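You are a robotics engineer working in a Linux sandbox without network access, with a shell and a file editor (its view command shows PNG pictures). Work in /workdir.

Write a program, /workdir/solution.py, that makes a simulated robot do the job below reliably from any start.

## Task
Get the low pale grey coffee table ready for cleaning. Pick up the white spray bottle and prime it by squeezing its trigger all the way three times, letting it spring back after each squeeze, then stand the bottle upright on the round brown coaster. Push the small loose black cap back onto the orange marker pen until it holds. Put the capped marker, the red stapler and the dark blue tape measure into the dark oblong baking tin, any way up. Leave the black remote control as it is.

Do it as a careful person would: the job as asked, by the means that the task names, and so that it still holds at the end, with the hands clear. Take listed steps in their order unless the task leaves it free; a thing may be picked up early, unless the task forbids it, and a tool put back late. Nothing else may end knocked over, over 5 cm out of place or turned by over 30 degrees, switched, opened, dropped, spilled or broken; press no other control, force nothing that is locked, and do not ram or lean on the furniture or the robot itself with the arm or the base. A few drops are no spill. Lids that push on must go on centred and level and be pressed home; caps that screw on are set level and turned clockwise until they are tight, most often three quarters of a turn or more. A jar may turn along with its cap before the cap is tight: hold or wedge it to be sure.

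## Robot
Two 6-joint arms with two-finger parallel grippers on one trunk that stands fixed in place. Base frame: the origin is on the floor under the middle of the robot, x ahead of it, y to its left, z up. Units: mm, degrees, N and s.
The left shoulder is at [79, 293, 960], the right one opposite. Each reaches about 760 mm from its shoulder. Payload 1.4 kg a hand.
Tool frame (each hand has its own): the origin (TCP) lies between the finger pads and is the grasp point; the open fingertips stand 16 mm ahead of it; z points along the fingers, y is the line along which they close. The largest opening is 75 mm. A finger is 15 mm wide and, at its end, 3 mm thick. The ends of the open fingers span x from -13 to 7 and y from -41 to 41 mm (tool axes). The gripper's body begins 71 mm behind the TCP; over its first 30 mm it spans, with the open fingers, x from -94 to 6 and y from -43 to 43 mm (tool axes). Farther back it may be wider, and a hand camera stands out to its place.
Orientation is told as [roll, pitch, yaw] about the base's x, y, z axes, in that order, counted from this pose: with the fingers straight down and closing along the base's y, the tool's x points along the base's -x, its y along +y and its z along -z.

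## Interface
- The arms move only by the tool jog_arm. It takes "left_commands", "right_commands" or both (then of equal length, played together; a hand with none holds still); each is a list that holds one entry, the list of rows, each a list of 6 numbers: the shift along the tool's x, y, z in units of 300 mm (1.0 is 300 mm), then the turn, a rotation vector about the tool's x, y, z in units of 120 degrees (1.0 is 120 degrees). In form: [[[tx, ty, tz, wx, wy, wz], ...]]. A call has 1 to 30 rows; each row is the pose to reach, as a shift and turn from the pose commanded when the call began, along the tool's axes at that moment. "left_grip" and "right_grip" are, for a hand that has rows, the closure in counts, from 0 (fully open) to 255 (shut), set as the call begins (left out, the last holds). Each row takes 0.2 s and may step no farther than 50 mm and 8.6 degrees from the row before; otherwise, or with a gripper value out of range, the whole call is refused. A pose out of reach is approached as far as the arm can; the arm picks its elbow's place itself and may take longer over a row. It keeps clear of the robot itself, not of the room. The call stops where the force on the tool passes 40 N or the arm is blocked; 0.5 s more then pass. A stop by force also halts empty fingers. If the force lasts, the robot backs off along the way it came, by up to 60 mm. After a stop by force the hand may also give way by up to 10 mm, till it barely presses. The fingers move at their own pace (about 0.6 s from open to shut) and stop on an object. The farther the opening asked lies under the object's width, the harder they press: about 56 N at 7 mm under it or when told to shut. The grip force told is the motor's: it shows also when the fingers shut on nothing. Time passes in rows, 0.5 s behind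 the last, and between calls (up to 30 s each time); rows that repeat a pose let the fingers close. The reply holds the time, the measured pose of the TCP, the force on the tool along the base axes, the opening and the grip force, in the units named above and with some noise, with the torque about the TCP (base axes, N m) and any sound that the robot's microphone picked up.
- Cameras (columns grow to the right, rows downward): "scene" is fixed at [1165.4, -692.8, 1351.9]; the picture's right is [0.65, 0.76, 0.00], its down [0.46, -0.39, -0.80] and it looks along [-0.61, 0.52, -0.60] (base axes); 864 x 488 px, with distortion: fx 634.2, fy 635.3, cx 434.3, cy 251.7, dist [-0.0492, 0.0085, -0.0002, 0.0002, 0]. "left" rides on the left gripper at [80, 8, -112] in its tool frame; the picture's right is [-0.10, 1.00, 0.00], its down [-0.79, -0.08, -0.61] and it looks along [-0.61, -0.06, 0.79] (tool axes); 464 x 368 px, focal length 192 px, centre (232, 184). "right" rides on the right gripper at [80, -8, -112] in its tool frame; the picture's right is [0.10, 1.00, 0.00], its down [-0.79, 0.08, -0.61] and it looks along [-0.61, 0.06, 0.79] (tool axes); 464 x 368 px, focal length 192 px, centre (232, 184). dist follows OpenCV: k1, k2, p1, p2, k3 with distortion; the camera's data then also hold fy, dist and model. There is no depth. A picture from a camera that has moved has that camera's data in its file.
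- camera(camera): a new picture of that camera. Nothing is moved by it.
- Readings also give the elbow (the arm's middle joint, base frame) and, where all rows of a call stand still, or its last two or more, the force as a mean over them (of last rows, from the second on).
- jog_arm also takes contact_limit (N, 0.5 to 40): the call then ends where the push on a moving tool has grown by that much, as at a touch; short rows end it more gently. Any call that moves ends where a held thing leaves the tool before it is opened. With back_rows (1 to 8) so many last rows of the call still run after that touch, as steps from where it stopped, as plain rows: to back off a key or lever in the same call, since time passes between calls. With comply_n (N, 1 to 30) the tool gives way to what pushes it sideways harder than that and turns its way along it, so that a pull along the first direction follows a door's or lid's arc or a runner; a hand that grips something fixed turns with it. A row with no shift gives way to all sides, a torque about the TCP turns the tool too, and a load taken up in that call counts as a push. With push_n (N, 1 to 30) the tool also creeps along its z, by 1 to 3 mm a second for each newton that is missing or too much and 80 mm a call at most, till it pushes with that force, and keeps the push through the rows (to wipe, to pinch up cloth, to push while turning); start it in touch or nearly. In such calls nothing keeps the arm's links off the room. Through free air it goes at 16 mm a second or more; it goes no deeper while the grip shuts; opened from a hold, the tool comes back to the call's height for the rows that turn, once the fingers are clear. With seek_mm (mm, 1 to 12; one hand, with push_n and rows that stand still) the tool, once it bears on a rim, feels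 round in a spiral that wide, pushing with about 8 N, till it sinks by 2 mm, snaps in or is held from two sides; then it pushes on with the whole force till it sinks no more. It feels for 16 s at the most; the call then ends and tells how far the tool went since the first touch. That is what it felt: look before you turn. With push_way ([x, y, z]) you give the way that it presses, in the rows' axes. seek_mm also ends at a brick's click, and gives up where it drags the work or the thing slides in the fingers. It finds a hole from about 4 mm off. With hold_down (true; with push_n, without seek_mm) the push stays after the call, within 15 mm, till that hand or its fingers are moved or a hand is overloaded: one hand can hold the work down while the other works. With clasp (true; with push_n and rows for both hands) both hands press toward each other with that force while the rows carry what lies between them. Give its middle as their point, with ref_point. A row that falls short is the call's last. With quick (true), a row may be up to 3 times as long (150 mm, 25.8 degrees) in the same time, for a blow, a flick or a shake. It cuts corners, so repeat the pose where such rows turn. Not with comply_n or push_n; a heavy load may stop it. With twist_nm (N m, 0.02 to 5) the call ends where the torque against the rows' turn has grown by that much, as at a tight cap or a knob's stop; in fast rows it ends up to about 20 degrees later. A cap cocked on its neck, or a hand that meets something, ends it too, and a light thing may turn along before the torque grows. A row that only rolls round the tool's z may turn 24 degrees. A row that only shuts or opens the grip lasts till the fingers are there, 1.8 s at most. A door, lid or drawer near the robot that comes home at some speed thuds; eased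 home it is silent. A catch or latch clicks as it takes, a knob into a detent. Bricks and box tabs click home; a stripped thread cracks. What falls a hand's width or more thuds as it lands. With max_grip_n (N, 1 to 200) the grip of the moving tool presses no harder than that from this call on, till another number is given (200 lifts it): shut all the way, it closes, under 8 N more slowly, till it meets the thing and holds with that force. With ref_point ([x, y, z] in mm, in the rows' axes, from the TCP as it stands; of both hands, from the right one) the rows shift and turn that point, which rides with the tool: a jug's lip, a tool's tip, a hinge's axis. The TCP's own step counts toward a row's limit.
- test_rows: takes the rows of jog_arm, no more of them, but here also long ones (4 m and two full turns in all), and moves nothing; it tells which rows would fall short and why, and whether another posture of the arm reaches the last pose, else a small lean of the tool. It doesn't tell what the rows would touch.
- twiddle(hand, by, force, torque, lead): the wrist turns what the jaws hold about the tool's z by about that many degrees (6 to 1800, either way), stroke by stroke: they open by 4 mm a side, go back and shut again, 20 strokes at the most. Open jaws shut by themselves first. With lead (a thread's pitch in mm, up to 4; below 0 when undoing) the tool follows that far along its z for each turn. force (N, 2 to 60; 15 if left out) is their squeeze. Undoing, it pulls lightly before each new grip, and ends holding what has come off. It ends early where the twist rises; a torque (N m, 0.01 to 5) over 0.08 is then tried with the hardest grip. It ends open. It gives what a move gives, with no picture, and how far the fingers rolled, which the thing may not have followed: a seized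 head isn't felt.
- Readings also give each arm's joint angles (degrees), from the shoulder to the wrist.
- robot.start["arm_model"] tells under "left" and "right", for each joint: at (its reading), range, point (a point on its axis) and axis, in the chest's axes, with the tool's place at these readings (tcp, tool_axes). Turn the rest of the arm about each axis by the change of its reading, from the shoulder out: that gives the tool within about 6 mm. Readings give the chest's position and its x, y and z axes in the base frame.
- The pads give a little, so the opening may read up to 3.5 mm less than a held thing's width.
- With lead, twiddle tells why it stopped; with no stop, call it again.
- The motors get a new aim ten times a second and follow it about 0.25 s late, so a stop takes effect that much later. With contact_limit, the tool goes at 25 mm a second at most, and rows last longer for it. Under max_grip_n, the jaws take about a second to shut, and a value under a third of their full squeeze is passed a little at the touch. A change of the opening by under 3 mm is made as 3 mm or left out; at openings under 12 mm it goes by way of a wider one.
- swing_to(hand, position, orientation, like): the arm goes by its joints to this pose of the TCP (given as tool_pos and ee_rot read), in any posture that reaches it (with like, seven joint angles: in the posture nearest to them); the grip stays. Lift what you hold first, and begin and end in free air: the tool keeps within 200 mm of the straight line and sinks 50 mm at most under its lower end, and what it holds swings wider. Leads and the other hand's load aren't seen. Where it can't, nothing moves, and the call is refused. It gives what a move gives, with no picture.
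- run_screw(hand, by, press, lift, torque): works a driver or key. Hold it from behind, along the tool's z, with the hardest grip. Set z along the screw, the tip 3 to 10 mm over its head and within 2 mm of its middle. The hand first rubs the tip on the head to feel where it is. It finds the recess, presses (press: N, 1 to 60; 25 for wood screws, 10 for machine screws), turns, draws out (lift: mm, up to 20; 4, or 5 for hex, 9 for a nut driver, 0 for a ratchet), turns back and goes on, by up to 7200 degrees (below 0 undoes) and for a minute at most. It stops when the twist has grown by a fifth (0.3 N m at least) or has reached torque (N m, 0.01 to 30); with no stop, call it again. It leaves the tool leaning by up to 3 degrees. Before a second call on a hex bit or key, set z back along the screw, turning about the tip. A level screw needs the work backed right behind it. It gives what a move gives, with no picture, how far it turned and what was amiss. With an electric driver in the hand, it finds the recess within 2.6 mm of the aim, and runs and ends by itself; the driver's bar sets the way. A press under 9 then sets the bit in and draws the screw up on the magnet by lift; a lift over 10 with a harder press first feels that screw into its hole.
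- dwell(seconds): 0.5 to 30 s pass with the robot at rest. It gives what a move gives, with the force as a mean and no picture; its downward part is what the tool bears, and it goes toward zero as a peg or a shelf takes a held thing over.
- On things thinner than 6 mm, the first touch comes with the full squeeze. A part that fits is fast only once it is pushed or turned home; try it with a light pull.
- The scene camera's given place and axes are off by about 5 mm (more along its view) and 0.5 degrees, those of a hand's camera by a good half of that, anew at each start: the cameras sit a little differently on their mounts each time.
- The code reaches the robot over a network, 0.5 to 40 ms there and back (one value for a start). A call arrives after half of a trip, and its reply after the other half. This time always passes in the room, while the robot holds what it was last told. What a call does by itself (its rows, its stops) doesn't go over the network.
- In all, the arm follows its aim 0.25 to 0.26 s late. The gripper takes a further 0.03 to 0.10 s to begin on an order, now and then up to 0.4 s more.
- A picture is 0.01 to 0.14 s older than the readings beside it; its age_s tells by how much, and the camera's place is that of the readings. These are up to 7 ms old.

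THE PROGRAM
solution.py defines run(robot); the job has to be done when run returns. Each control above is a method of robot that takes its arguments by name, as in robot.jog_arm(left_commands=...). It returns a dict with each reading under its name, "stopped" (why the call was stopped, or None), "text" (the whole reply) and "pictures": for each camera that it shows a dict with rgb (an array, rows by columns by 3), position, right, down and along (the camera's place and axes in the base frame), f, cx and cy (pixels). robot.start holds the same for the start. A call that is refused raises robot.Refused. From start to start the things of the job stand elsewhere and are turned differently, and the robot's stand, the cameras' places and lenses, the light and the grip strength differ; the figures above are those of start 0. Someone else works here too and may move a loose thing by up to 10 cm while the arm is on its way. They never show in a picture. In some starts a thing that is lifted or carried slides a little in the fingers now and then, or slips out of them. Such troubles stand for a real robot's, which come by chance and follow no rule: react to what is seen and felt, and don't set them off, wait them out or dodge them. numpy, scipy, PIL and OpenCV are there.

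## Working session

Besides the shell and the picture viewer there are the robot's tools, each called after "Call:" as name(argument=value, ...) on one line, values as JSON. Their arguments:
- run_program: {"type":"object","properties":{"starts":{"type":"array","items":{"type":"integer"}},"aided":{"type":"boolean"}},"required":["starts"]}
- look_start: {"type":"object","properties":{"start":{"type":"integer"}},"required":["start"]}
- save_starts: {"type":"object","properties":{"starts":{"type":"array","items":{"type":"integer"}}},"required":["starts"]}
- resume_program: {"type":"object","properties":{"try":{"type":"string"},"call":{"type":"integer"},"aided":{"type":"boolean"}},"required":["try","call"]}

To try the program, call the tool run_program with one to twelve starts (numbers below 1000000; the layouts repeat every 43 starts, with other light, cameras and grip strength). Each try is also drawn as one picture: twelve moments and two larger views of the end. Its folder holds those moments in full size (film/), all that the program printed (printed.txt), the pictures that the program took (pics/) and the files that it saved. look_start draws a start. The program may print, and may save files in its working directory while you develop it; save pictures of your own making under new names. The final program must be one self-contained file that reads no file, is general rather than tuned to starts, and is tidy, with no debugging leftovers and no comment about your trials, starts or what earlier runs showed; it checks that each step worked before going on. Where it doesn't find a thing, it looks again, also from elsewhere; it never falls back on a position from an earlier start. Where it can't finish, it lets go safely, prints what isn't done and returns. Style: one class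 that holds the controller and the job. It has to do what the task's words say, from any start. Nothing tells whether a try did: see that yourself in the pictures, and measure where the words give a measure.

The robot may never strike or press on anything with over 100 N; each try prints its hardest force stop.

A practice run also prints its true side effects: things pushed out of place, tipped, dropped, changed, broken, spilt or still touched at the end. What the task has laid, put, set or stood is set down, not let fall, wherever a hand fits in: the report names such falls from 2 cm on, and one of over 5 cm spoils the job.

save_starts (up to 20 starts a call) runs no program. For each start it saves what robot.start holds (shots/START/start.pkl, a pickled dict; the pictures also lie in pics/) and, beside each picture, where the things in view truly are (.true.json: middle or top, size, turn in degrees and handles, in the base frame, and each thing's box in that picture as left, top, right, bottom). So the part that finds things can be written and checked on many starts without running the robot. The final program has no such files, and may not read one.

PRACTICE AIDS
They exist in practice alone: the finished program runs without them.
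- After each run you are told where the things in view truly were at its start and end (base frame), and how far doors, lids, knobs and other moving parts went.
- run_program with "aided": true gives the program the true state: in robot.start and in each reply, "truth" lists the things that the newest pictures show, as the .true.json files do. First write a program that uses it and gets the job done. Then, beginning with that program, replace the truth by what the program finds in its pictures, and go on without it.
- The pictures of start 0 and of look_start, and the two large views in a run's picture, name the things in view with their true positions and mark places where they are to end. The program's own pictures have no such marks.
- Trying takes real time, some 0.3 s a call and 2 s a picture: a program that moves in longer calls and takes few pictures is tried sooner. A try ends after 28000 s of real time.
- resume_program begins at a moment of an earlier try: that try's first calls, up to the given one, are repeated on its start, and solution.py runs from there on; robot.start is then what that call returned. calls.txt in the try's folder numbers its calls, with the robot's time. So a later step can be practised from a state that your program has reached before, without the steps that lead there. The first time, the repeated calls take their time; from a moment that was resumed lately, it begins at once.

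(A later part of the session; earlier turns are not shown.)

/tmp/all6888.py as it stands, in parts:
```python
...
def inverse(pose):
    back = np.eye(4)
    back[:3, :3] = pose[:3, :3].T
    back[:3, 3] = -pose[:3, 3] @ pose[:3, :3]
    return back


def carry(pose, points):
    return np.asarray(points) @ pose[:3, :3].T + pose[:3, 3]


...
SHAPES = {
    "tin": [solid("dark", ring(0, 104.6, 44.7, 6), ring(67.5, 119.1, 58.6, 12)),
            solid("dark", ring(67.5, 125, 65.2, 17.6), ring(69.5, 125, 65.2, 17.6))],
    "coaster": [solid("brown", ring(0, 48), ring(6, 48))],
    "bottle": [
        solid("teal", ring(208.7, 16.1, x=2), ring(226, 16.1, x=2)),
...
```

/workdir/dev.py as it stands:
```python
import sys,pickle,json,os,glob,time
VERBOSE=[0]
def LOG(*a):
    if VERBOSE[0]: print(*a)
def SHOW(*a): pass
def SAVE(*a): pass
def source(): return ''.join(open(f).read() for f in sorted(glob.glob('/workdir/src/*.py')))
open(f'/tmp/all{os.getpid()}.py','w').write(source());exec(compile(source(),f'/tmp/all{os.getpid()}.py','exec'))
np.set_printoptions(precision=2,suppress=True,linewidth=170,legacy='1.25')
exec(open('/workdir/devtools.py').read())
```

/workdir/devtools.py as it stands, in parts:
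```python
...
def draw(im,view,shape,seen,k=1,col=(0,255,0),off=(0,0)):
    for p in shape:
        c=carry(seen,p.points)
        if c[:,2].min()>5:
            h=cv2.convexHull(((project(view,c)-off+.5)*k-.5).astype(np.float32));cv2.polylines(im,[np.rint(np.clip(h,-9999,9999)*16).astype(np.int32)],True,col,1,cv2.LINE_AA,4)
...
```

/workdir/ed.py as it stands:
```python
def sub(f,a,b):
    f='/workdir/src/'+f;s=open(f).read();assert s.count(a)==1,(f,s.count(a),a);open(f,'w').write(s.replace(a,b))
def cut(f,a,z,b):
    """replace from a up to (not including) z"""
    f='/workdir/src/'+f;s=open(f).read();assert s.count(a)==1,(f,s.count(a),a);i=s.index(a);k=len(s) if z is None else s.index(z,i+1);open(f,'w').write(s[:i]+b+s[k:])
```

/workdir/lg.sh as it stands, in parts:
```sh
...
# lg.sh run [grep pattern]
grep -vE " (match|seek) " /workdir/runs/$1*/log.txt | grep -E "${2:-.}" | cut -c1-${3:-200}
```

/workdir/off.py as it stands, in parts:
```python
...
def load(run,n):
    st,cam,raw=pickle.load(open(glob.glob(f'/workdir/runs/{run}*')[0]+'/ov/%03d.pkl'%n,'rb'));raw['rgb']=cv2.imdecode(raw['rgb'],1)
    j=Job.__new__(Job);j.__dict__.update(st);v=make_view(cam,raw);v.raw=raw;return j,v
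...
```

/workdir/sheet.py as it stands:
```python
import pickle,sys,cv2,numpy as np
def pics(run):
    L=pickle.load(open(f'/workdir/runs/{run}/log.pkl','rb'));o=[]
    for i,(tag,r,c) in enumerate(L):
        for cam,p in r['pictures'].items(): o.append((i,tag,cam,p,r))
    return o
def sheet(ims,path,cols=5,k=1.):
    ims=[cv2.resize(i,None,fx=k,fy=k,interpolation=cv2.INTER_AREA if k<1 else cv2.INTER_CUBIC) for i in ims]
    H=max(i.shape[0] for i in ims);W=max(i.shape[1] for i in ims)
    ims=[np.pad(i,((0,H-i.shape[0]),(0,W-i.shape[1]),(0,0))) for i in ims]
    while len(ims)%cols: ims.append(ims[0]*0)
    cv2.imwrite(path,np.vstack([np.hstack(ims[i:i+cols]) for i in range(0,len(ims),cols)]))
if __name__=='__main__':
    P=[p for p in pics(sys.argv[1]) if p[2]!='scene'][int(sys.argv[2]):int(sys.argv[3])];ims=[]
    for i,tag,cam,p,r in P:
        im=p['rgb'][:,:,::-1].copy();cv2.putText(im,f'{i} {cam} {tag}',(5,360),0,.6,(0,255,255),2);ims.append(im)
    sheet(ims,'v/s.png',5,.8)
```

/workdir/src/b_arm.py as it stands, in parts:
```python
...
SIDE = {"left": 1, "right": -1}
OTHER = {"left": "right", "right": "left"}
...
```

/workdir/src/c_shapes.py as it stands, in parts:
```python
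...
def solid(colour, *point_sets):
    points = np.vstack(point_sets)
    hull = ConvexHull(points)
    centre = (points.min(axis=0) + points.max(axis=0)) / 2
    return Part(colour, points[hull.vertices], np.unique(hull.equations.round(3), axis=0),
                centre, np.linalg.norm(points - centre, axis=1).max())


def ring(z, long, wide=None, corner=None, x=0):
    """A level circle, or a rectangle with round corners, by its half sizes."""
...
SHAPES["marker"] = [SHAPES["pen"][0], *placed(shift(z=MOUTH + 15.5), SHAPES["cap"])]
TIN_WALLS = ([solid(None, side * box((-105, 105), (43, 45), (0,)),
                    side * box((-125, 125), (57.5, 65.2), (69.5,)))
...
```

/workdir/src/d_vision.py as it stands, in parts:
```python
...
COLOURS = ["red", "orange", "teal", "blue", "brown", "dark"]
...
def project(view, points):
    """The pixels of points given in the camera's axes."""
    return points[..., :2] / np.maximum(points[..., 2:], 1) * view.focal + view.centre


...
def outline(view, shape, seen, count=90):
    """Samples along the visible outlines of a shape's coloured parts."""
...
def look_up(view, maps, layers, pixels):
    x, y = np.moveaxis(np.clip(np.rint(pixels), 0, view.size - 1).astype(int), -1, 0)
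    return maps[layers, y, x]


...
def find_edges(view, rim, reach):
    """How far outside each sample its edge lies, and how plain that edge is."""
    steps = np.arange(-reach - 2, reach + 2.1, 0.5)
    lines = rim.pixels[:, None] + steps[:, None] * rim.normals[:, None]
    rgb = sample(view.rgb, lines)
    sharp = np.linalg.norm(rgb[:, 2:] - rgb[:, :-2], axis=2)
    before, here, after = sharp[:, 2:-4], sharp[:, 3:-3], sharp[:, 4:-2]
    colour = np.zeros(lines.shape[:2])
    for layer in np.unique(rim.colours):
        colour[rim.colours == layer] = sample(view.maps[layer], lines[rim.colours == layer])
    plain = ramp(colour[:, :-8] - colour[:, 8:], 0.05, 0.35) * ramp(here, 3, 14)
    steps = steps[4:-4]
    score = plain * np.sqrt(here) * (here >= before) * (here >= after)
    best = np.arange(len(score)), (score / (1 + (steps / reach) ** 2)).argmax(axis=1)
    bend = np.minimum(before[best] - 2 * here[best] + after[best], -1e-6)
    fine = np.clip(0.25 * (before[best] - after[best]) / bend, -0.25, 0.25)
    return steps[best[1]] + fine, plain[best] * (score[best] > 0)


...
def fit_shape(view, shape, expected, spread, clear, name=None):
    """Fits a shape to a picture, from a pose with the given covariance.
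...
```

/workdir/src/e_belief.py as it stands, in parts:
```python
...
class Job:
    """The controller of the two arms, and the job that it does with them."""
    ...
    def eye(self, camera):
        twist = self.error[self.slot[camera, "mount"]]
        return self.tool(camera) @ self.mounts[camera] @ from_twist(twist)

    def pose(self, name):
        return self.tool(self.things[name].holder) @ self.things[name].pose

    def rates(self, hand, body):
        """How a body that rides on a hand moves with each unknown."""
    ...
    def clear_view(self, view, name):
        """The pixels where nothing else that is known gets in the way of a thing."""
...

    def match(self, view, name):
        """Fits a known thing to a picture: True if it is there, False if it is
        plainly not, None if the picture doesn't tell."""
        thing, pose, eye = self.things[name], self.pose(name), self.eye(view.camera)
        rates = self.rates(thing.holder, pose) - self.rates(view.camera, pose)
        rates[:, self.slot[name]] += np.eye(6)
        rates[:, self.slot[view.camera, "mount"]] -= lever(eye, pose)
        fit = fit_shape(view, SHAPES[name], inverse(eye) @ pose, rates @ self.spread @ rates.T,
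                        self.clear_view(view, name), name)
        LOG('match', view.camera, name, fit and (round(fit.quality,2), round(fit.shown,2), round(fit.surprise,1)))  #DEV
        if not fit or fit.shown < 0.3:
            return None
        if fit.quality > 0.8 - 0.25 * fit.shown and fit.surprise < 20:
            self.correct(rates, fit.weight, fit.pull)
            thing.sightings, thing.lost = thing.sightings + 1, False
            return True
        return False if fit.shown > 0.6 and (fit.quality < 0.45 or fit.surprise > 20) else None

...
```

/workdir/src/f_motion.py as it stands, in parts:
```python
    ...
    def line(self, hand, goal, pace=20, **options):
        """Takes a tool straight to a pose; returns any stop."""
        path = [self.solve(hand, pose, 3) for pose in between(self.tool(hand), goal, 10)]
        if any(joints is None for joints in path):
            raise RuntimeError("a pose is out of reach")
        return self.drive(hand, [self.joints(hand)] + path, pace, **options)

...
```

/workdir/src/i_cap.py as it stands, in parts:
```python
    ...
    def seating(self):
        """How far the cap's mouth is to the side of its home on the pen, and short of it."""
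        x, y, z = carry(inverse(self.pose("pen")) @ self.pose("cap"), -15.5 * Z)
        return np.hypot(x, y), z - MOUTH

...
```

View /workdir/v/o.jpg

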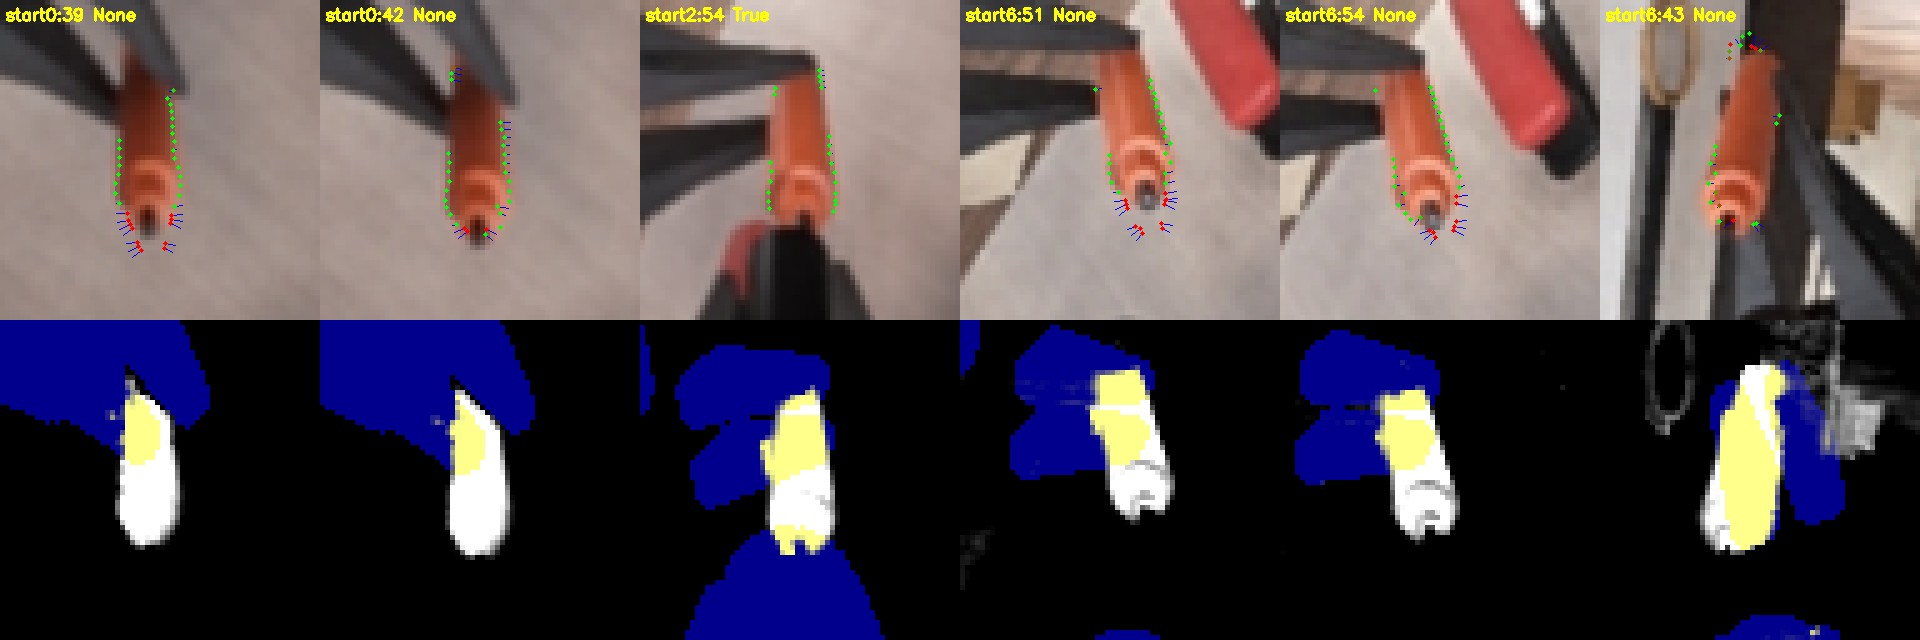

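```bash
cd /workdir; cat > /tmp/t3.py <<'E'
import sys;sys.path.insert(0,'/workdir')
from off import *
VERBOSE[0]=1;G=Job.match.__globals__;ob=G['best_shift']
def bs(view,rim,clear,radius,*a,**k):
    r=ob(view,rim,clear,radius,*a,**k);print('   shift',r[0].round(1),round(r[1],2),'radius',round(radius,1),'depths',rim.depths.min().round(1),rim.depths.max().round(1),len(rim.depths));return r
G['best_shift']=bs
for a in '022_start0:39 022_start0:42 022_start2:54 022_start6:51 022_start6:54 022_start6:43'.split():
    run,n=a.split(':')
    for sl in (0,.5):
        j,v=load(run,int(n));print(a,sl,np.round(j.seating(),1))
        for h in SIDE: s=j.slot[h,'slack'];j.spread[s,s]+=np.eye(6)*sl**2
        j.match(v,'pen');print('   ',np.round(j.seating(),1))
E
timeout 100 python /tmp/t3.py
```

```text
022_start0:39 0 [ 2.5 62.1]
   shift [-2.  8.] 0.58 radius 14.0 depths 2.1 3.3 60
match left pen (0.62, 0.57, 1.2)
    [ 2.5 62.1]
022_start0:39 0.5 [ 2.5 62.1]
   shift [-2.  8.] 0.59 radius 28.0 depths 2.1 3.3 60
match left pen (0.59, 0.61, 0.5)
    [ 2.5 62.1]
022_start0:42 0 [ 3.6 70.5]
   shift [-1.5  0. ] 0.53 radius 6.0 depths 2.0 3.2 60
match left pen (0.48, 0.48, 0.7)
    [ 3.6 70.5]
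022_start0:42 0.5 [ 3.6 70.5]
   shift [-1.9  9.6] 0.59 radius 24.8 depths 2.0 3.2 60
match left pen (0.62, 0.48, 1.0)
    [ 3.6 70.5]
022_start2:54 0 [ 2.7 35.8]
   shift [-2.   6.1] 0.67 radius 18.4 depths 2.1 3.3 59
match left pen (1.0, 0.39, 2.1)
    [ 3.9 36.5]
022_start2:54 0.5 [ 2.7 35.8]
   shift [-2.   6.1] 0.67 radius 26.6 depths 2.1 3.3 59
match left pen (1.0, 0.34, 0.9)
    [ 4.2 36.4]
022_start6:51 0 [ 2.8 58.4]
   shift [1.9 0. ] 0.57 radius 23.1 depths 2.0 3.1 58
match left pen (0.5, 0.55, 0.5)
    [ 2.8 58.4]
022_start6:51 0.5 [ 2.8 58.4]
   shift [2. 0.] 0.57 radius 28.7 depths 2.0 3.1 58
match left pen (0.52, 0.54, 0.4)
    [ 2.8 58.4]
022_start6:54 0 [18.4 60.7]
   shift [0.  4.8] 0.56 radius 8.0 depths 2.0 3.2 58
match left pen (0.66, 0.54, 4.0)
    [18.4 60.7]
022_start6:54 0.5 [18.4 60.7]
   shift [-1.9  3.8] 0.59 radius 20.8 depths 2.0 3.2 58
match left pen (0.77, 0.51, 3.3)
    [11.3 61.3]
022_start6:43 0 [ 1.8 60.6]
   shift [-1.9  0. ] 0.7 radius 11.3 depths 2.0 3.1 55
match left pen (0.39, 0.42, 1.7)
    [ 1.8 60.6]
022_start6:43 0.5 [ 1.8 60.6]
   shift [-1.9  0. ] 0.7 radius 23.1 depths 2.0 3.1 55
match left pen (0.58, 0.44, 1.4)
    [ 1.8 60.6]
```

```bash
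cd /workdir; cat > /tmp/t3.py <<'E'
import sys;sys.path.insert(0,'/workdir')
from off import *
T=[]
for a,sh in (('022_start0:39',(-1.5,-5)),('022_start0:42',(-1.5,-2)),('022_start6:51',(2,-7)),('022_start6:43',(-2,-1))):
    run,n=a.split(':');j,v=load(run,int(n));seen=inverse(j.eye(v.camera))@j.pose('pen');rim=outline(v,SHAPES['pen'],seen);clear=j.clear_view(v,'pen')
    size=64;k=7;o=np.rint(rim.pixels.mean(0)-size/2).astype(int);im=cv2.resize(v.raw['rgb'][o[1]:o[1]+size,o[0]:o[0]+size,::-1].copy(),None,fx=k,fy=k,interpolation=cv2.INTER_CUBIC)
    draw(im,v,SHAPES['pen'],seen,k,(255,255,0),off=o-np.array(sh))
    P=rim.pixels+sh;ac=rim.normals*rim.depths[:,None];c=look_up(v,v.maps,rim.colours,P-ac)-look_up(v,v.maps,rim.colours,P+ac);u=look_up(v,clear[None],0,P)
    for p,w,uu in zip(P,np.clip(c,0,1),u): cv2.circle(im,tuple(((p-o+.5)*k).astype(int)),3 if uu else 2,(0,int(255*w),int(255*(1-w))),-1 if uu else 1)
    T.append(im);print(a,seen[:3,2],seen[:3,3])
cv2.imwrite('/workdir/v/o.jpg',np.hstack(T))
E
timeout 100 python /tmp/t3.py
```

```text
022_start0:39 [-0.    0.67 -0.74] [  2.98 -96.42 226.41]
022_start0:42 [-0.03  0.68 -0.73] [   1.52 -102.01  233.25]
022_start6:51 [ 0.01  0.61 -0.79] [ -3.41 -80.24 235.76]
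022_start6:43 [ 0.02  0.61 -0.79] [ -4.55 -78.71 239.64]
```

View /workdir/v/o.jpg

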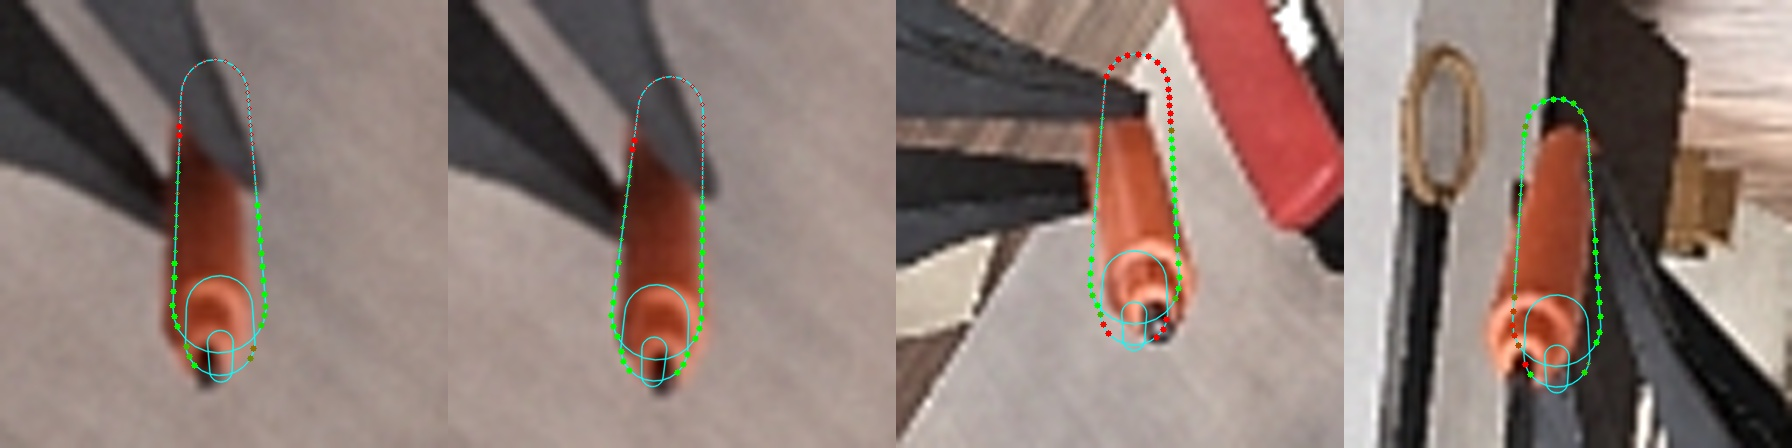

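```bash
cd /workdir; cat > /tmp/e7.py <<'E'
import sys;sys.path.insert(0,'/workdir')
from ed import *
sub('c_shapes.py','TIN_WALLS = (','''PEN_TIP = [solid("orange", ring(5, 6.8), ring(41.6, 6.8)), *SHAPES["pen"][1:],
           solid(None, ring(-61.9, 6.8), ring(5, 6.8))]
TIN_WALLS = (''')
sub('e_belief.py','def match(self, view, name):','def match(self, view, name, shape=None):')
sub('e_belief.py','fit_shape(view, SHAPES[name], inverse(eye) @ pose, rates @ self.spread @ rates.T,\n                        self.clear_view(view, name), name)','fit_shape(view, shape or SHAPES[name], inverse(eye) @ pose,\n                        rates @ self.spread @ rates.T, self.clear_view(view, name), name)')
E
python /tmp/e7.py; cat > t_tip.py <<'E'
from off import *
G=Job.match.__globals__;T=[];out=[];G['LOG']=lambda *a:out.append(a)
for run in sys.argv[2:]:
  for l in open(glob.glob(f'runs/{run}*')[0]+'/log.txt'):
    if ' PIC ' in l and 'scene' not in l:
        n=int(l.split()[2]);j,v=load(run,n)
        if j.arms[v.camera].held=='cap' and j.arms[OTHER[v.camera]].held=='pen' and j.seating()[0]<40 and j.seating()[1]<90:
            s0=np.round(j.seating(),1);out.clear()
            for h in SIDE: s=j.slot[h,'slack'];j.spread[s,s]+=np.eye(6)*float(sys.argv[1])**2
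            ok=j.match(v,'pen',PEN_TIP);s1=np.round(j.seating(),1);j.match(v,'pen');j.match(v,'cap')
            print(run,n,ok,s0,s1,np.round(j.seating(),1),[o[3] for o in out])
            size=56;k=4;seen=inverse(j.eye(v.camera))@j.pose('pen');o=np.clip(np.rint(project(v,carry(seen,30*Z))-size/2),0,v.size-size).astype(int)
            im=cv2.resize(v.raw['rgb'][o[1]:o[1]+size,o[0]:o[0]+size,::-1].copy(),None,fx=k,fy=k,interpolation=cv2.INTER_CUBIC);draw(im,v,SHAPES['pen'],seen,k,(255,255,0),off=o);draw(im,v,SHAPES['cap'],inverse(j.eye(v.camera))@j.pose('cap'),k,(0,255,0),off=o)
            cv2.putText(im,f'{run[-1]}:{n} {ok}',(3,14),0,.5,(0,255,255),1);T.append(im)
T+=[T[0]*0]*(-len(T)%8);cv2.imwrite('v/o.jpg',np.vstack([np.hstack(T[i:i+8]) for i in range(0,len(T),8)]))
E
timeout 300 python t_tip.py 0 022_start0 022_start2 022_start6
```

```text
022_start0 39 None [ 2.5 62.1] [ 2.5 62.1] [ 3.1 61.8] [(0.54, 0.97, 1.1), (0.62, 0.57, 1.2), (1.0, 0.34, 0.1)]
022_start0 42 None [ 3.6 70.5] [ 3.6 70.5] [ 3.6 70.4] [(0.54, 0.93, 0.5), (0.48, 0.48, 0.7), (1.0, 0.34, 0.0)]
022_start0 53 True [ 3.7 61.5] [ 5.1 62.1] [ 6.3 61.9] [(0.78, 0.96, 1.7), (0.84, 0.5, 1.1), (1.0, 0.34, 0.0)]
022_start0 56 True [ 0.7 60.5] [ 5.5 60.7] [ 6.2 60.8] [(0.79, 1.0, 1.6), (0.8, 0.56, 0.3), (1.0, 0.34, 0.0)]
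022_start0 59 True [ 2.9 36.9] [ 1.8 37.2] [ 2.2 37. ] [(1.0, 1.0, 3.4), (0.97, 0.52, 0.5), (1.0, 0.3, 0.0)]
022_start0 62 True [ 7.5 24.6] [ 3.9 24.4] [ 3.5 24.4] [(0.97, 0.88, 2.5), (1.0, 0.45, 1.0), (1.0, 0.19, 0.0)]
022_start0 65 True [ 1.2 25.9] [ 3.3 25.7] [ 4.1 25.5] [(0.96, 0.75, 2.4), (1.0, 0.42, 1.2), (1.0, 0.11, 0.0)]
022_start0 68 True [ 3.  23.7] [ 0.2 23.9] [ 1.  24.2] [(0.89, 0.78, 2.0), (0.93, 0.45, 1.1), (1.0, 0.19, 0.0)]
022_start2 48 True [ 4.7 59.1] [20.1 57.2] [20.  57.4] [(0.89, 0.67, 2.8), (0.96, 0.43, 0.2), None]
022_start2 51 True [19.3 57.5] [20.6 57.5] [20.2 57.6] [(1.0, 0.78, 0.6), (0.77, 0.46, 0.5), None]
022_start2 54 True [ 2.7 35.8] [ 3.2 36.1] [ 3.9 36.7] [(1.0, 0.67, 0.5), (1.0, 0.36, 1.4), None]
022_start2 59 True [ 1.9 60.9] [ 6.5 59.5] [ 8.9 59.7] [(0.95, 0.76, 0.3), (0.9, 0.48, 0.3), (0.95, 0.33, 0.6)]
022_start2 62 True [ 2.2 64.7] [ 2.6 64.4] [ 3.  64.2] [(0.99, 0.86, 0.1), (0.96, 0.51, 0.1), (0.91, 0.33, 0.0)]
022_start2 65 True [ 0.6 35. ] [ 1.  35.1] [ 1.  35.2] [(1.0, 0.87, 0.1), (0.89, 0.45, 0.0), (1.0, 0.23, 0.0)]
022_start2 68 True [ 2.4 26.6] [ 1.8 26.7] [ 1.9 26.4] [(0.95, 0.68, 0.1), (0.96, 0.42, 0.2), (1.0, 0.15, 0.1)]
022_start2 71 True [ 1.4 25.6] [ 1.7 25.6] [ 1.5 25.7] [(0.97, 0.77, 0.1), (0.92, 0.46, 0.1), (1.0, 0.18, 0.0)]
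022_start6 43 True [ 1.8 60.6] [ 5.4 61.5] [ 5.4 61.5] [(0.82, 0.42, 1.5), (0.64, 0.39, 0.8), None]
022_start6 46 True [ 2.2 60.8] [ 5.6 61.7] [ 5.6 61.7] [(0.76, 0.4, 1.2), (0.62, 0.36, 1.0), None]
022_start6 51 False [ 2.8 58.4] [ 2.8 58.4] [ 2.8 58.4] [(0.36, 0.96, 0.7), (0.5, 0.55, 0.5), (1.0, 0.26, 0.4)]
022_start6 54 True [18.4 60.7] [13.  62.2] [11.9 62. ] [(0.59, 0.96, 3.6), (0.69, 0.54, 0.9), (1.0, 0.26, 0.3)]
022_start6 59 True [ 2.6 60.4] [ 2.9 60.4] [ 3.1 60.5] [(0.92, 0.52, 0.2), (0.99, 0.31, 0.6), None]
022_start6 62 True [ 5.2 60.4] [ 3.6 60.8] [ 3.6 60.8] [(1.0, 0.6, 1.1), (0.81, 0.29, 0.3), None]
022_start6 67 True [ 2.6 60.3] [ 5.2 61.2] [ 5.5 61.3] [(0.88, 0.92, 1.4), (0.9, 0.54, 0.2), (1.0, 0.15, 0.1)]
022_start6 70 True [ 5.9 61.7] [ 5.8 61.4] [ 5.9 61.5] [(0.92, 1.0, 0.2), (0.93, 0.55, 0.2), (1.0, 0.15, 0.1)]
022_start6 73 True [ 2.9 36.6] [ 3.1 36.6] [ 2.9 36.7] [(0.94, 0.93, 0.0), (0.92, 0.55, 0.2), None]
022_start6 76 True [ 1.9 25.7] [ 3.1 26.3] [ 3.1 26.4] [(0.97, 0.91, 0.2), (0.97, 0.51, 0.0), None]
022_start6 79 True [ 3.2 24.2] [ 4.1 23.6] [ 3.9 23.8] [(1.0, 0.69, 0.1), (1.0, 0.47, 0.1), None]
022_start6 82 True [ 3.7 25.1] [ 3.6 25.1] [ 3.6 25.1] [(0.96, 0.9, 0.0), (0.97, 0.53, 0.0), None]
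022_start6 85 True [ 0.9 22.8] [ 0.8 23.6] [ 0.7 23.7] [(1.0, 0.82, 0.3), (1.0, 0.48, 0.2), None]
```

View /workdir/v/o.jpg

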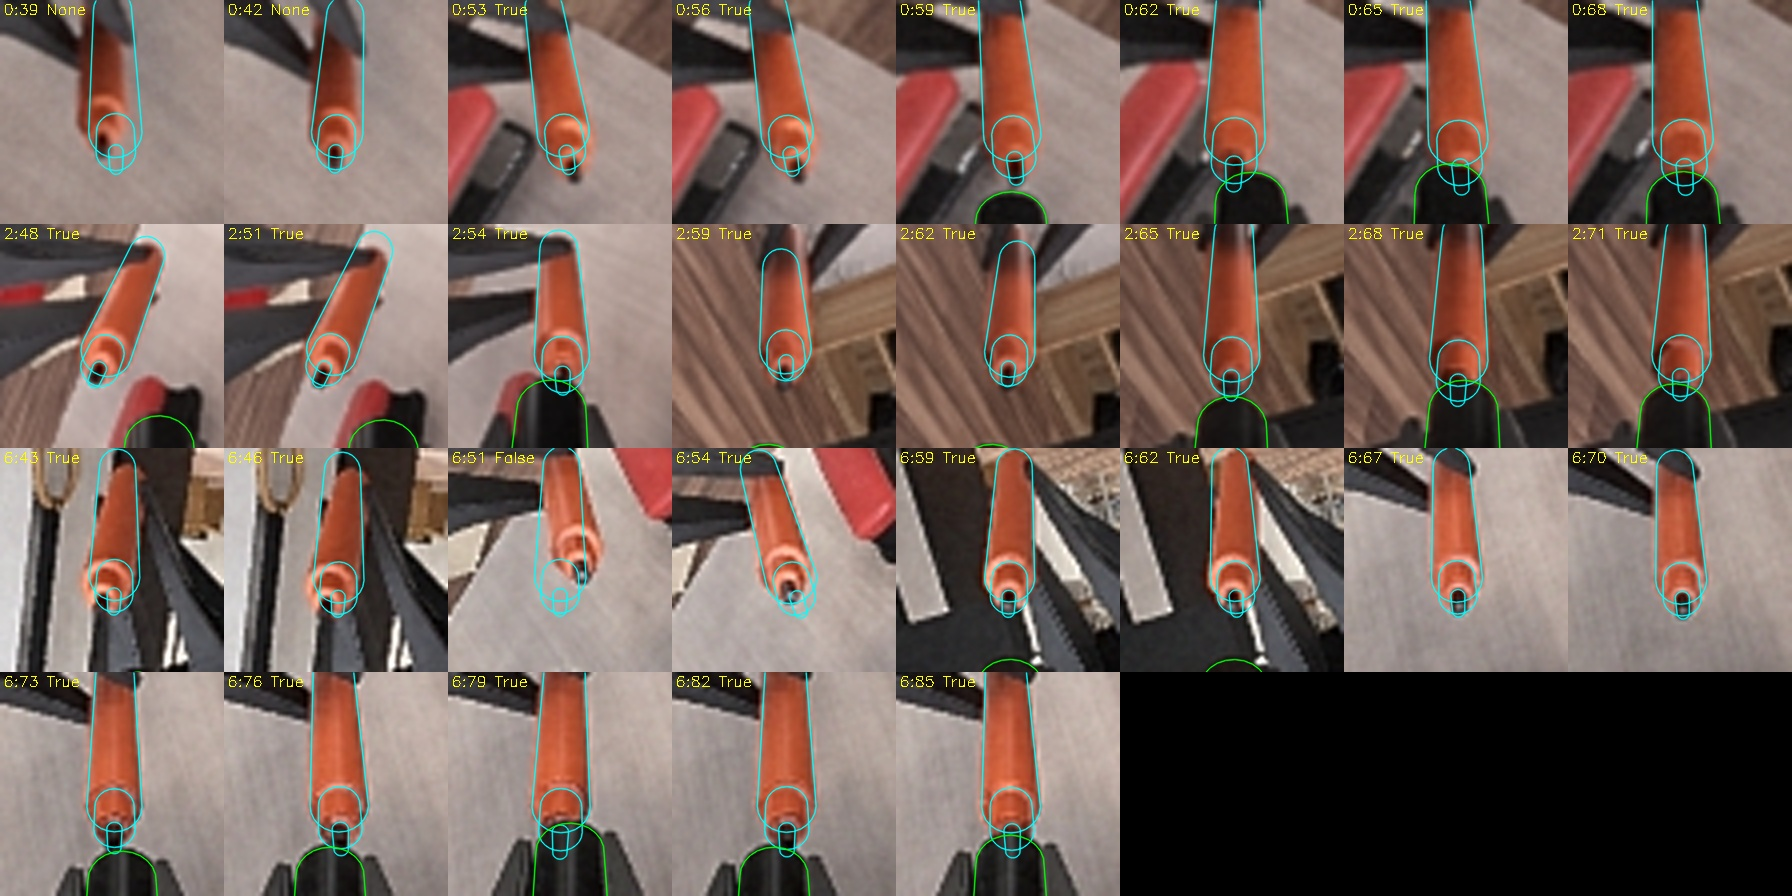

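```bash
cd /workdir; cat > /tmp/t3.py <<'E'
import sys;sys.path.insert(0,'/workdir')
from off import *
G=Job.match.__globals__;ob=G['best_shift'];of=G['find_edges'];T=[]
def bs(view,rim,clear,radius,*a,**k):
    r=ob(view,rim,clear,radius,*a,**k);print('   shift',r[0].round(1),round(r[1],2),'radius',round(radius,1),len(rim.depths));return r
def fe(v,rim,reach):
    r=of(v,rim,reach);size=40;k=7
    im=cv2.resize(v.rgb[o[1]:o[1]+size,o[0]:o[0]+size,::-1].astype(np.uint8),None,fx=k,fy=k,interpolation=cv2.INTER_CUBIC)
    for p,nn,f,w in zip(rim.pixels,rim.normals,*r):
        a_,b_=[tuple(((q-o+.5)*k).astype(int)) for q in(p,p+nn*f)];cv2.line(im,a_,b_,(255,0,0),1);cv2.circle(im,a_,2,(255,255,0),-1);cv2.circle(im,b_,2,(0,int(255*w),int(255*(1-w))),-1)
    T[-1].append(im);return r
G['best_shift']=bs;G['find_edges']=fe
for a in '022_start0:39 022_start0:53 022_start6:51'.split():
    run,n=a.split(':');j,v=load(run,int(n));T.append([]);o=np.rint(project(v,carry(inverse(j.eye(v.camera))@j.pose('pen'),30*Z))-20).astype(int);j.match(v,'pen',PEN_TIP)
cv2.imwrite('/workdir/v/o.jpg',np.vstack([np.hstack(t) for t in T]))
E
timeout 100 python /tmp/t3.py
```

```text
   shift [-4. -4.] 0.79 radius 14.0 28
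   shift [0. 0.] 0.8 radius 11.9 29
   shift [ 1.9 -9.6] 0.73 radius 23.1 27
```

View /workdir/v/o.jpg

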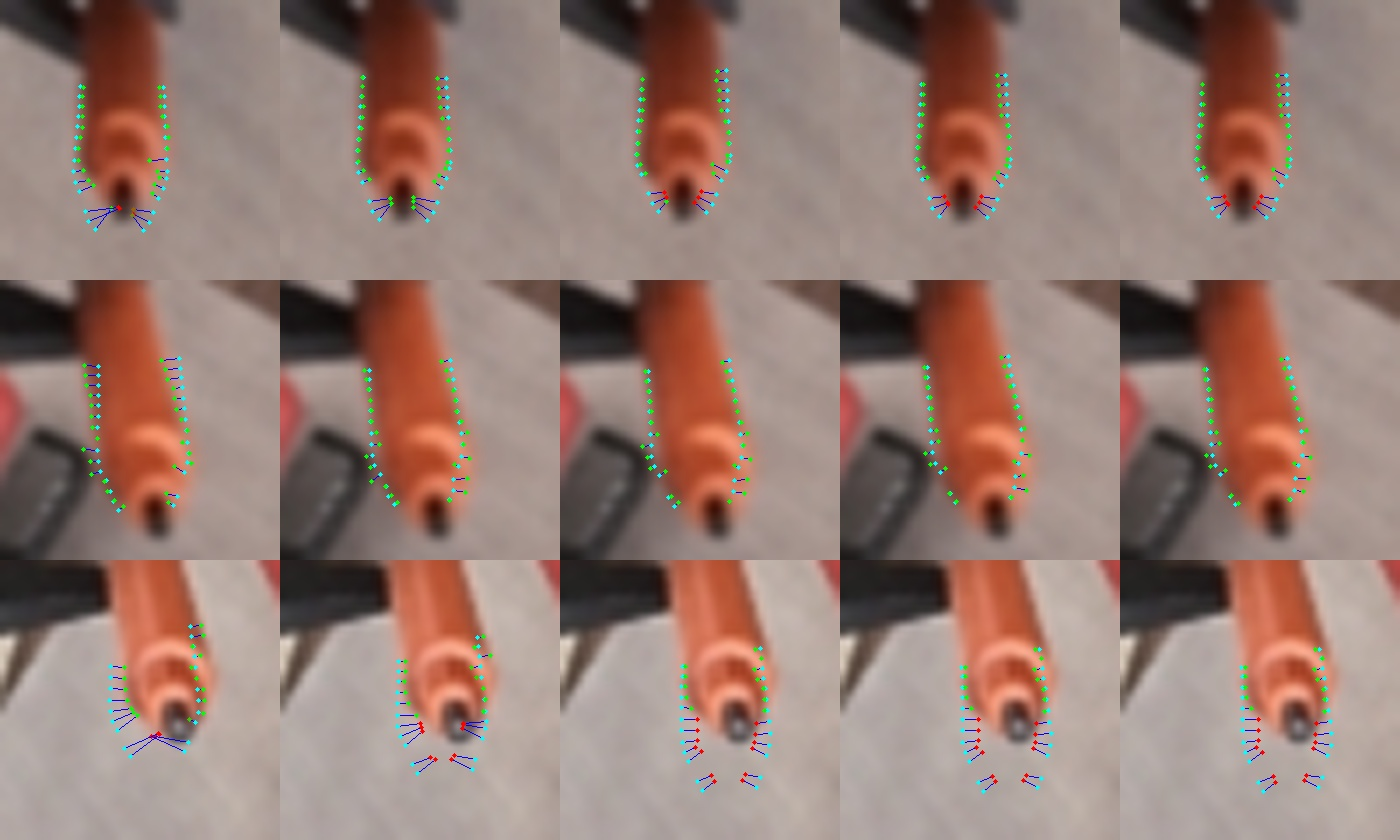

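```bash
cd /workdir; cat > /tmp/e8.py <<'E'
import sys;sys.path.insert(0,'/workdir')
from ed import *
sub('d_vision.py','''    sharp = np.linalg.norm(rgb[:, 2:] - rgb[:, :-2], axis=2)
''','''    change = rgb[:, :-2] - rgb[:, 2:]
    # Shading on the pen is stronger than its outline, except in hue.
    sharp = np.where(rim.colours[:, None] == COLOURS.index("orange"),
                     np.maximum(change @ [1.5, -1.5, 0], 0), np.linalg.norm(change, axis=2))
''')
E
python /tmp/e8.py; timeout 300 python t_tip.py 0 022_start0 022_start2 022_start6; cat t_dig.py
```

```text
022_start0 39 True [ 2.5 62.1] [ 5.6 63.1] [ 6.3 63.1] [(0.96, 0.93, 2.1), (0.94, 0.5, 0.2), (1.0, 0.34, 0.1)]
022_start0 42 True [ 3.6 70.5] [ 3.9 70.3] [ 3.5 70.3] [(0.96, 0.96, 0.8), (0.86, 0.48, 0.4), (1.0, 0.34, 0.0)]
022_start0 53 True [ 3.7 61.5] [ 8.2 61. ] [ 8.9 60.6] [(1.0, 1.0, 3.7), (1.0, 0.52, 0.5), (1.0, 0.36, 0.0)]
022_start0 56 True [ 0.7 60.5] [ 7.3 60.4] [ 8.5 60.2] [(1.0, 1.0, 3.3), (1.0, 0.54, 1.5), (1.0, 0.34, 0.0)]
022_start0 59 True [ 2.9 36.9] [ 1.6 36.5] [ 2.  36.6] [(1.0, 1.0, 2.9), (1.0, 0.52, 0.4), (1.0, 0.29, 0.0)]
022_start0 62 True [ 7.5 24.6] [ 3.9 24.4] [ 3.5 24.6] [(1.0, 0.88, 2.2), (1.0, 0.45, 0.9), (1.0, 0.19, 0.0)]
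022_start0 65 True [ 1.2 25.9] [ 2.9 25.7] [ 3.8 25.4] [(0.96, 0.75, 1.5), (1.0, 0.42, 1.4), (1.0, 0.11, 0.0)]
022_start0 68 True [ 3.  23.7] [ 1.4 23.2] [ 2.  23.2] [(1.0, 0.8, 4.0), (1.0, 0.43, 0.8), (1.0, 0.17, 0.0)]
022_start2 48 True [ 4.7 59.1] [19.8 57.5] [19.3 57.6] [(1.0, 0.64, 3.0), (1.0, 0.42, 0.2), None]
022_start2 51 True [19.3 57.5] [20.6 57.6] [19.9 57.9] [(1.0, 0.78, 0.8), (0.84, 0.44, 0.7), None]
022_start2 54 True [ 2.7 35.8] [ 3.2 36.7] [ 3.6 37.2] [(1.0, 0.63, 1.1), (0.99, 0.33, 0.6), None]
022_start2 59 True [ 1.9 60.9] [ 5.3 60. ] [ 5.6 61.1] [(0.9, 0.75, 0.3), (0.83, 0.49, 0.2), (0.95, 0.33, 0.6)]
022_start2 62 True [ 2.2 64.7] [ 2.8 64.2] [ 3.3 63.9] [(0.77, 0.86, 0.1), (0.8, 0.5, 0.2), (0.95, 0.33, 0.0)]
022_start2 65 True [ 0.6 35. ] [ 0.7 34.1] [ 1.3 33.5] [(1.0, 0.86, 0.3), (0.87, 0.53, 0.3), (1.0, 0.24, 0.1)]
022_start2 68 True [ 2.4 26.6] [ 2.1 26. ] [ 2.5 25.6] [(0.94, 0.76, 0.3), (0.85, 0.48, 0.3), (1.0, 0.18, 0.0)]
022_start2 71 True [ 1.4 25.6] [ 2.3 24.3] [ 2.9 23.5] [(0.85, 0.76, 0.4), (0.85, 0.48, 0.2), (1.0, 0.18, 0.0)]
022_start6 43 None [ 1.8 60.6] [ 1.8 60.6] [ 1.8 60.6] [(0.5, 0.48, 1.8), (0.17, 0.43, 1.3), None]
022_start6 46 None [ 2.2 60.8] [ 2.2 60.8] [ 2.2 60.8] [(0.46, 0.44, 1.5), (0.24, 0.38, 1.2), None]
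022_start6 51 None [ 2.8 58.4] [ 2.8 58.4] [ 2.8 58.4] [(0.5, 0.92, 0.5), (0.52, 0.55, 0.8), (1.0, 0.26, 0.4)]
022_start6 54 True [18.4 60.7] [12.8 62.5] [11.5 62.3] [(0.63, 0.96, 4.3), (0.7, 0.51, 1.4), (1.0, 0.26, 0.3)]
022_start6 59 True [ 2.6 60.4] [ 3.1 60.4] [ 3.6 60.4] [(1.0, 0.52, 0.4), (0.97, 0.32, 0.8), None]
022_start6 62 True [ 5.2 60.4] [ 3.  60.9] [ 3.  60.9] [(1.0, 0.56, 1.3), (0.56, 0.32, 0.1), None]
022_start6 67 True [ 2.6 60.3] [ 5.5 61.5] [ 5.8 61.6] [(0.96, 0.92, 1.8), (0.97, 0.5, 0.1), (1.0, 0.15, 0.1)]
022_start6 70 True [ 5.9 61.7] [ 6.  61.7] [ 6.  61.7] [(0.98, 1.0, 0.2), (0.99, 0.54, 0.1), (1.0, 0.15, 0.1)]
022_start6 73 True [ 2.9 36.6] [ 2.3 37.1] [ 2.3 36.9] [(0.91, 0.97, 0.1), (0.95, 0.53, 0.1), None]
022_start6 76 True [ 1.9 25.7] [ 4.  26.1] [ 4.2 25.8] [(1.0, 0.94, 0.6), (1.0, 0.53, 0.1), None]
022_start6 79 True [ 3.2 24.2] [ 3.  24.3] [ 2.9 24.2] [(0.95, 0.77, 0.1), (0.96, 0.47, 0.0), None]
022_start6 82 True [ 3.7 25.1] [ 4.  24.7] [ 4.3 24.2] [(1.0, 0.91, 0.1), (1.0, 0.56, 0.1), None]
022_start6 85 True [ 0.9 22.8] [ 1.  23.2] [ 1.1 22.7] [(1.0, 0.81, 0.4), (1.0, 0.49, 0.1), None]
from off import *
import sys
for run in sys.argv[1:]:
    n,j,S=shots(run);T=true_poses(n);t=time.time();L=[]
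    import dev;dev.LOG=None
    j.digest.__func__.__globals__['LOG']=lambda *a: L.append(a) if a[0] in('elect',) else None
    j.digest(S)
    print(run,'%.0fs'%(time.time()-t),' '.join('%s %s'%(k,'%.1f/%.0f(%d)'%(*perr(k,j.pose(k),T[k]),j.things[k].sightings) if k in j.things else 'MISSING') for k in T))
    for a in L:
        if len(a[2])!=1: print('   ',*a)
```

View /workdir/v/o.jpg

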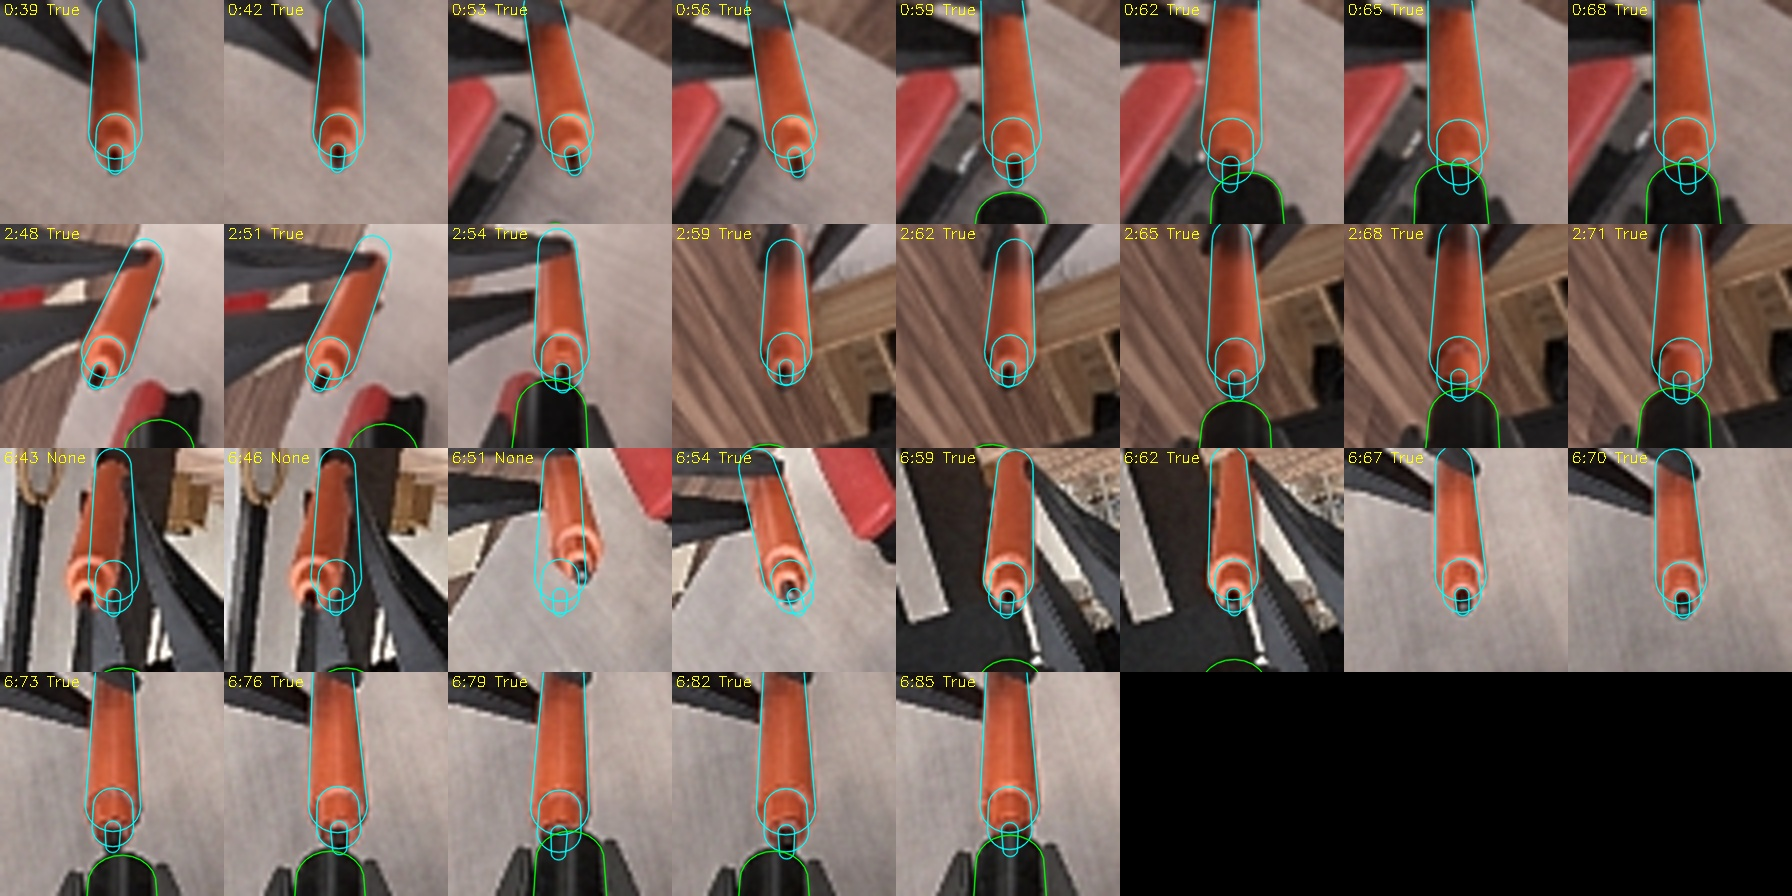

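```bash
cd /workdir; sed -i "s/022_start0:39 022_start0:53 022_start6:51/022_start6:43 022_start6:54 022_start6:51/" /tmp/t3.py; timeout 100 python /tmp/t3.py
```

```text
   shift [-3.8  0. ] 0.78 radius 11.3 23
   shift [-6.4 -4.8] 0.73 radius 8.0 27
   shift [ 1.9 -9.6] 0.73 radius 23.1 27
```

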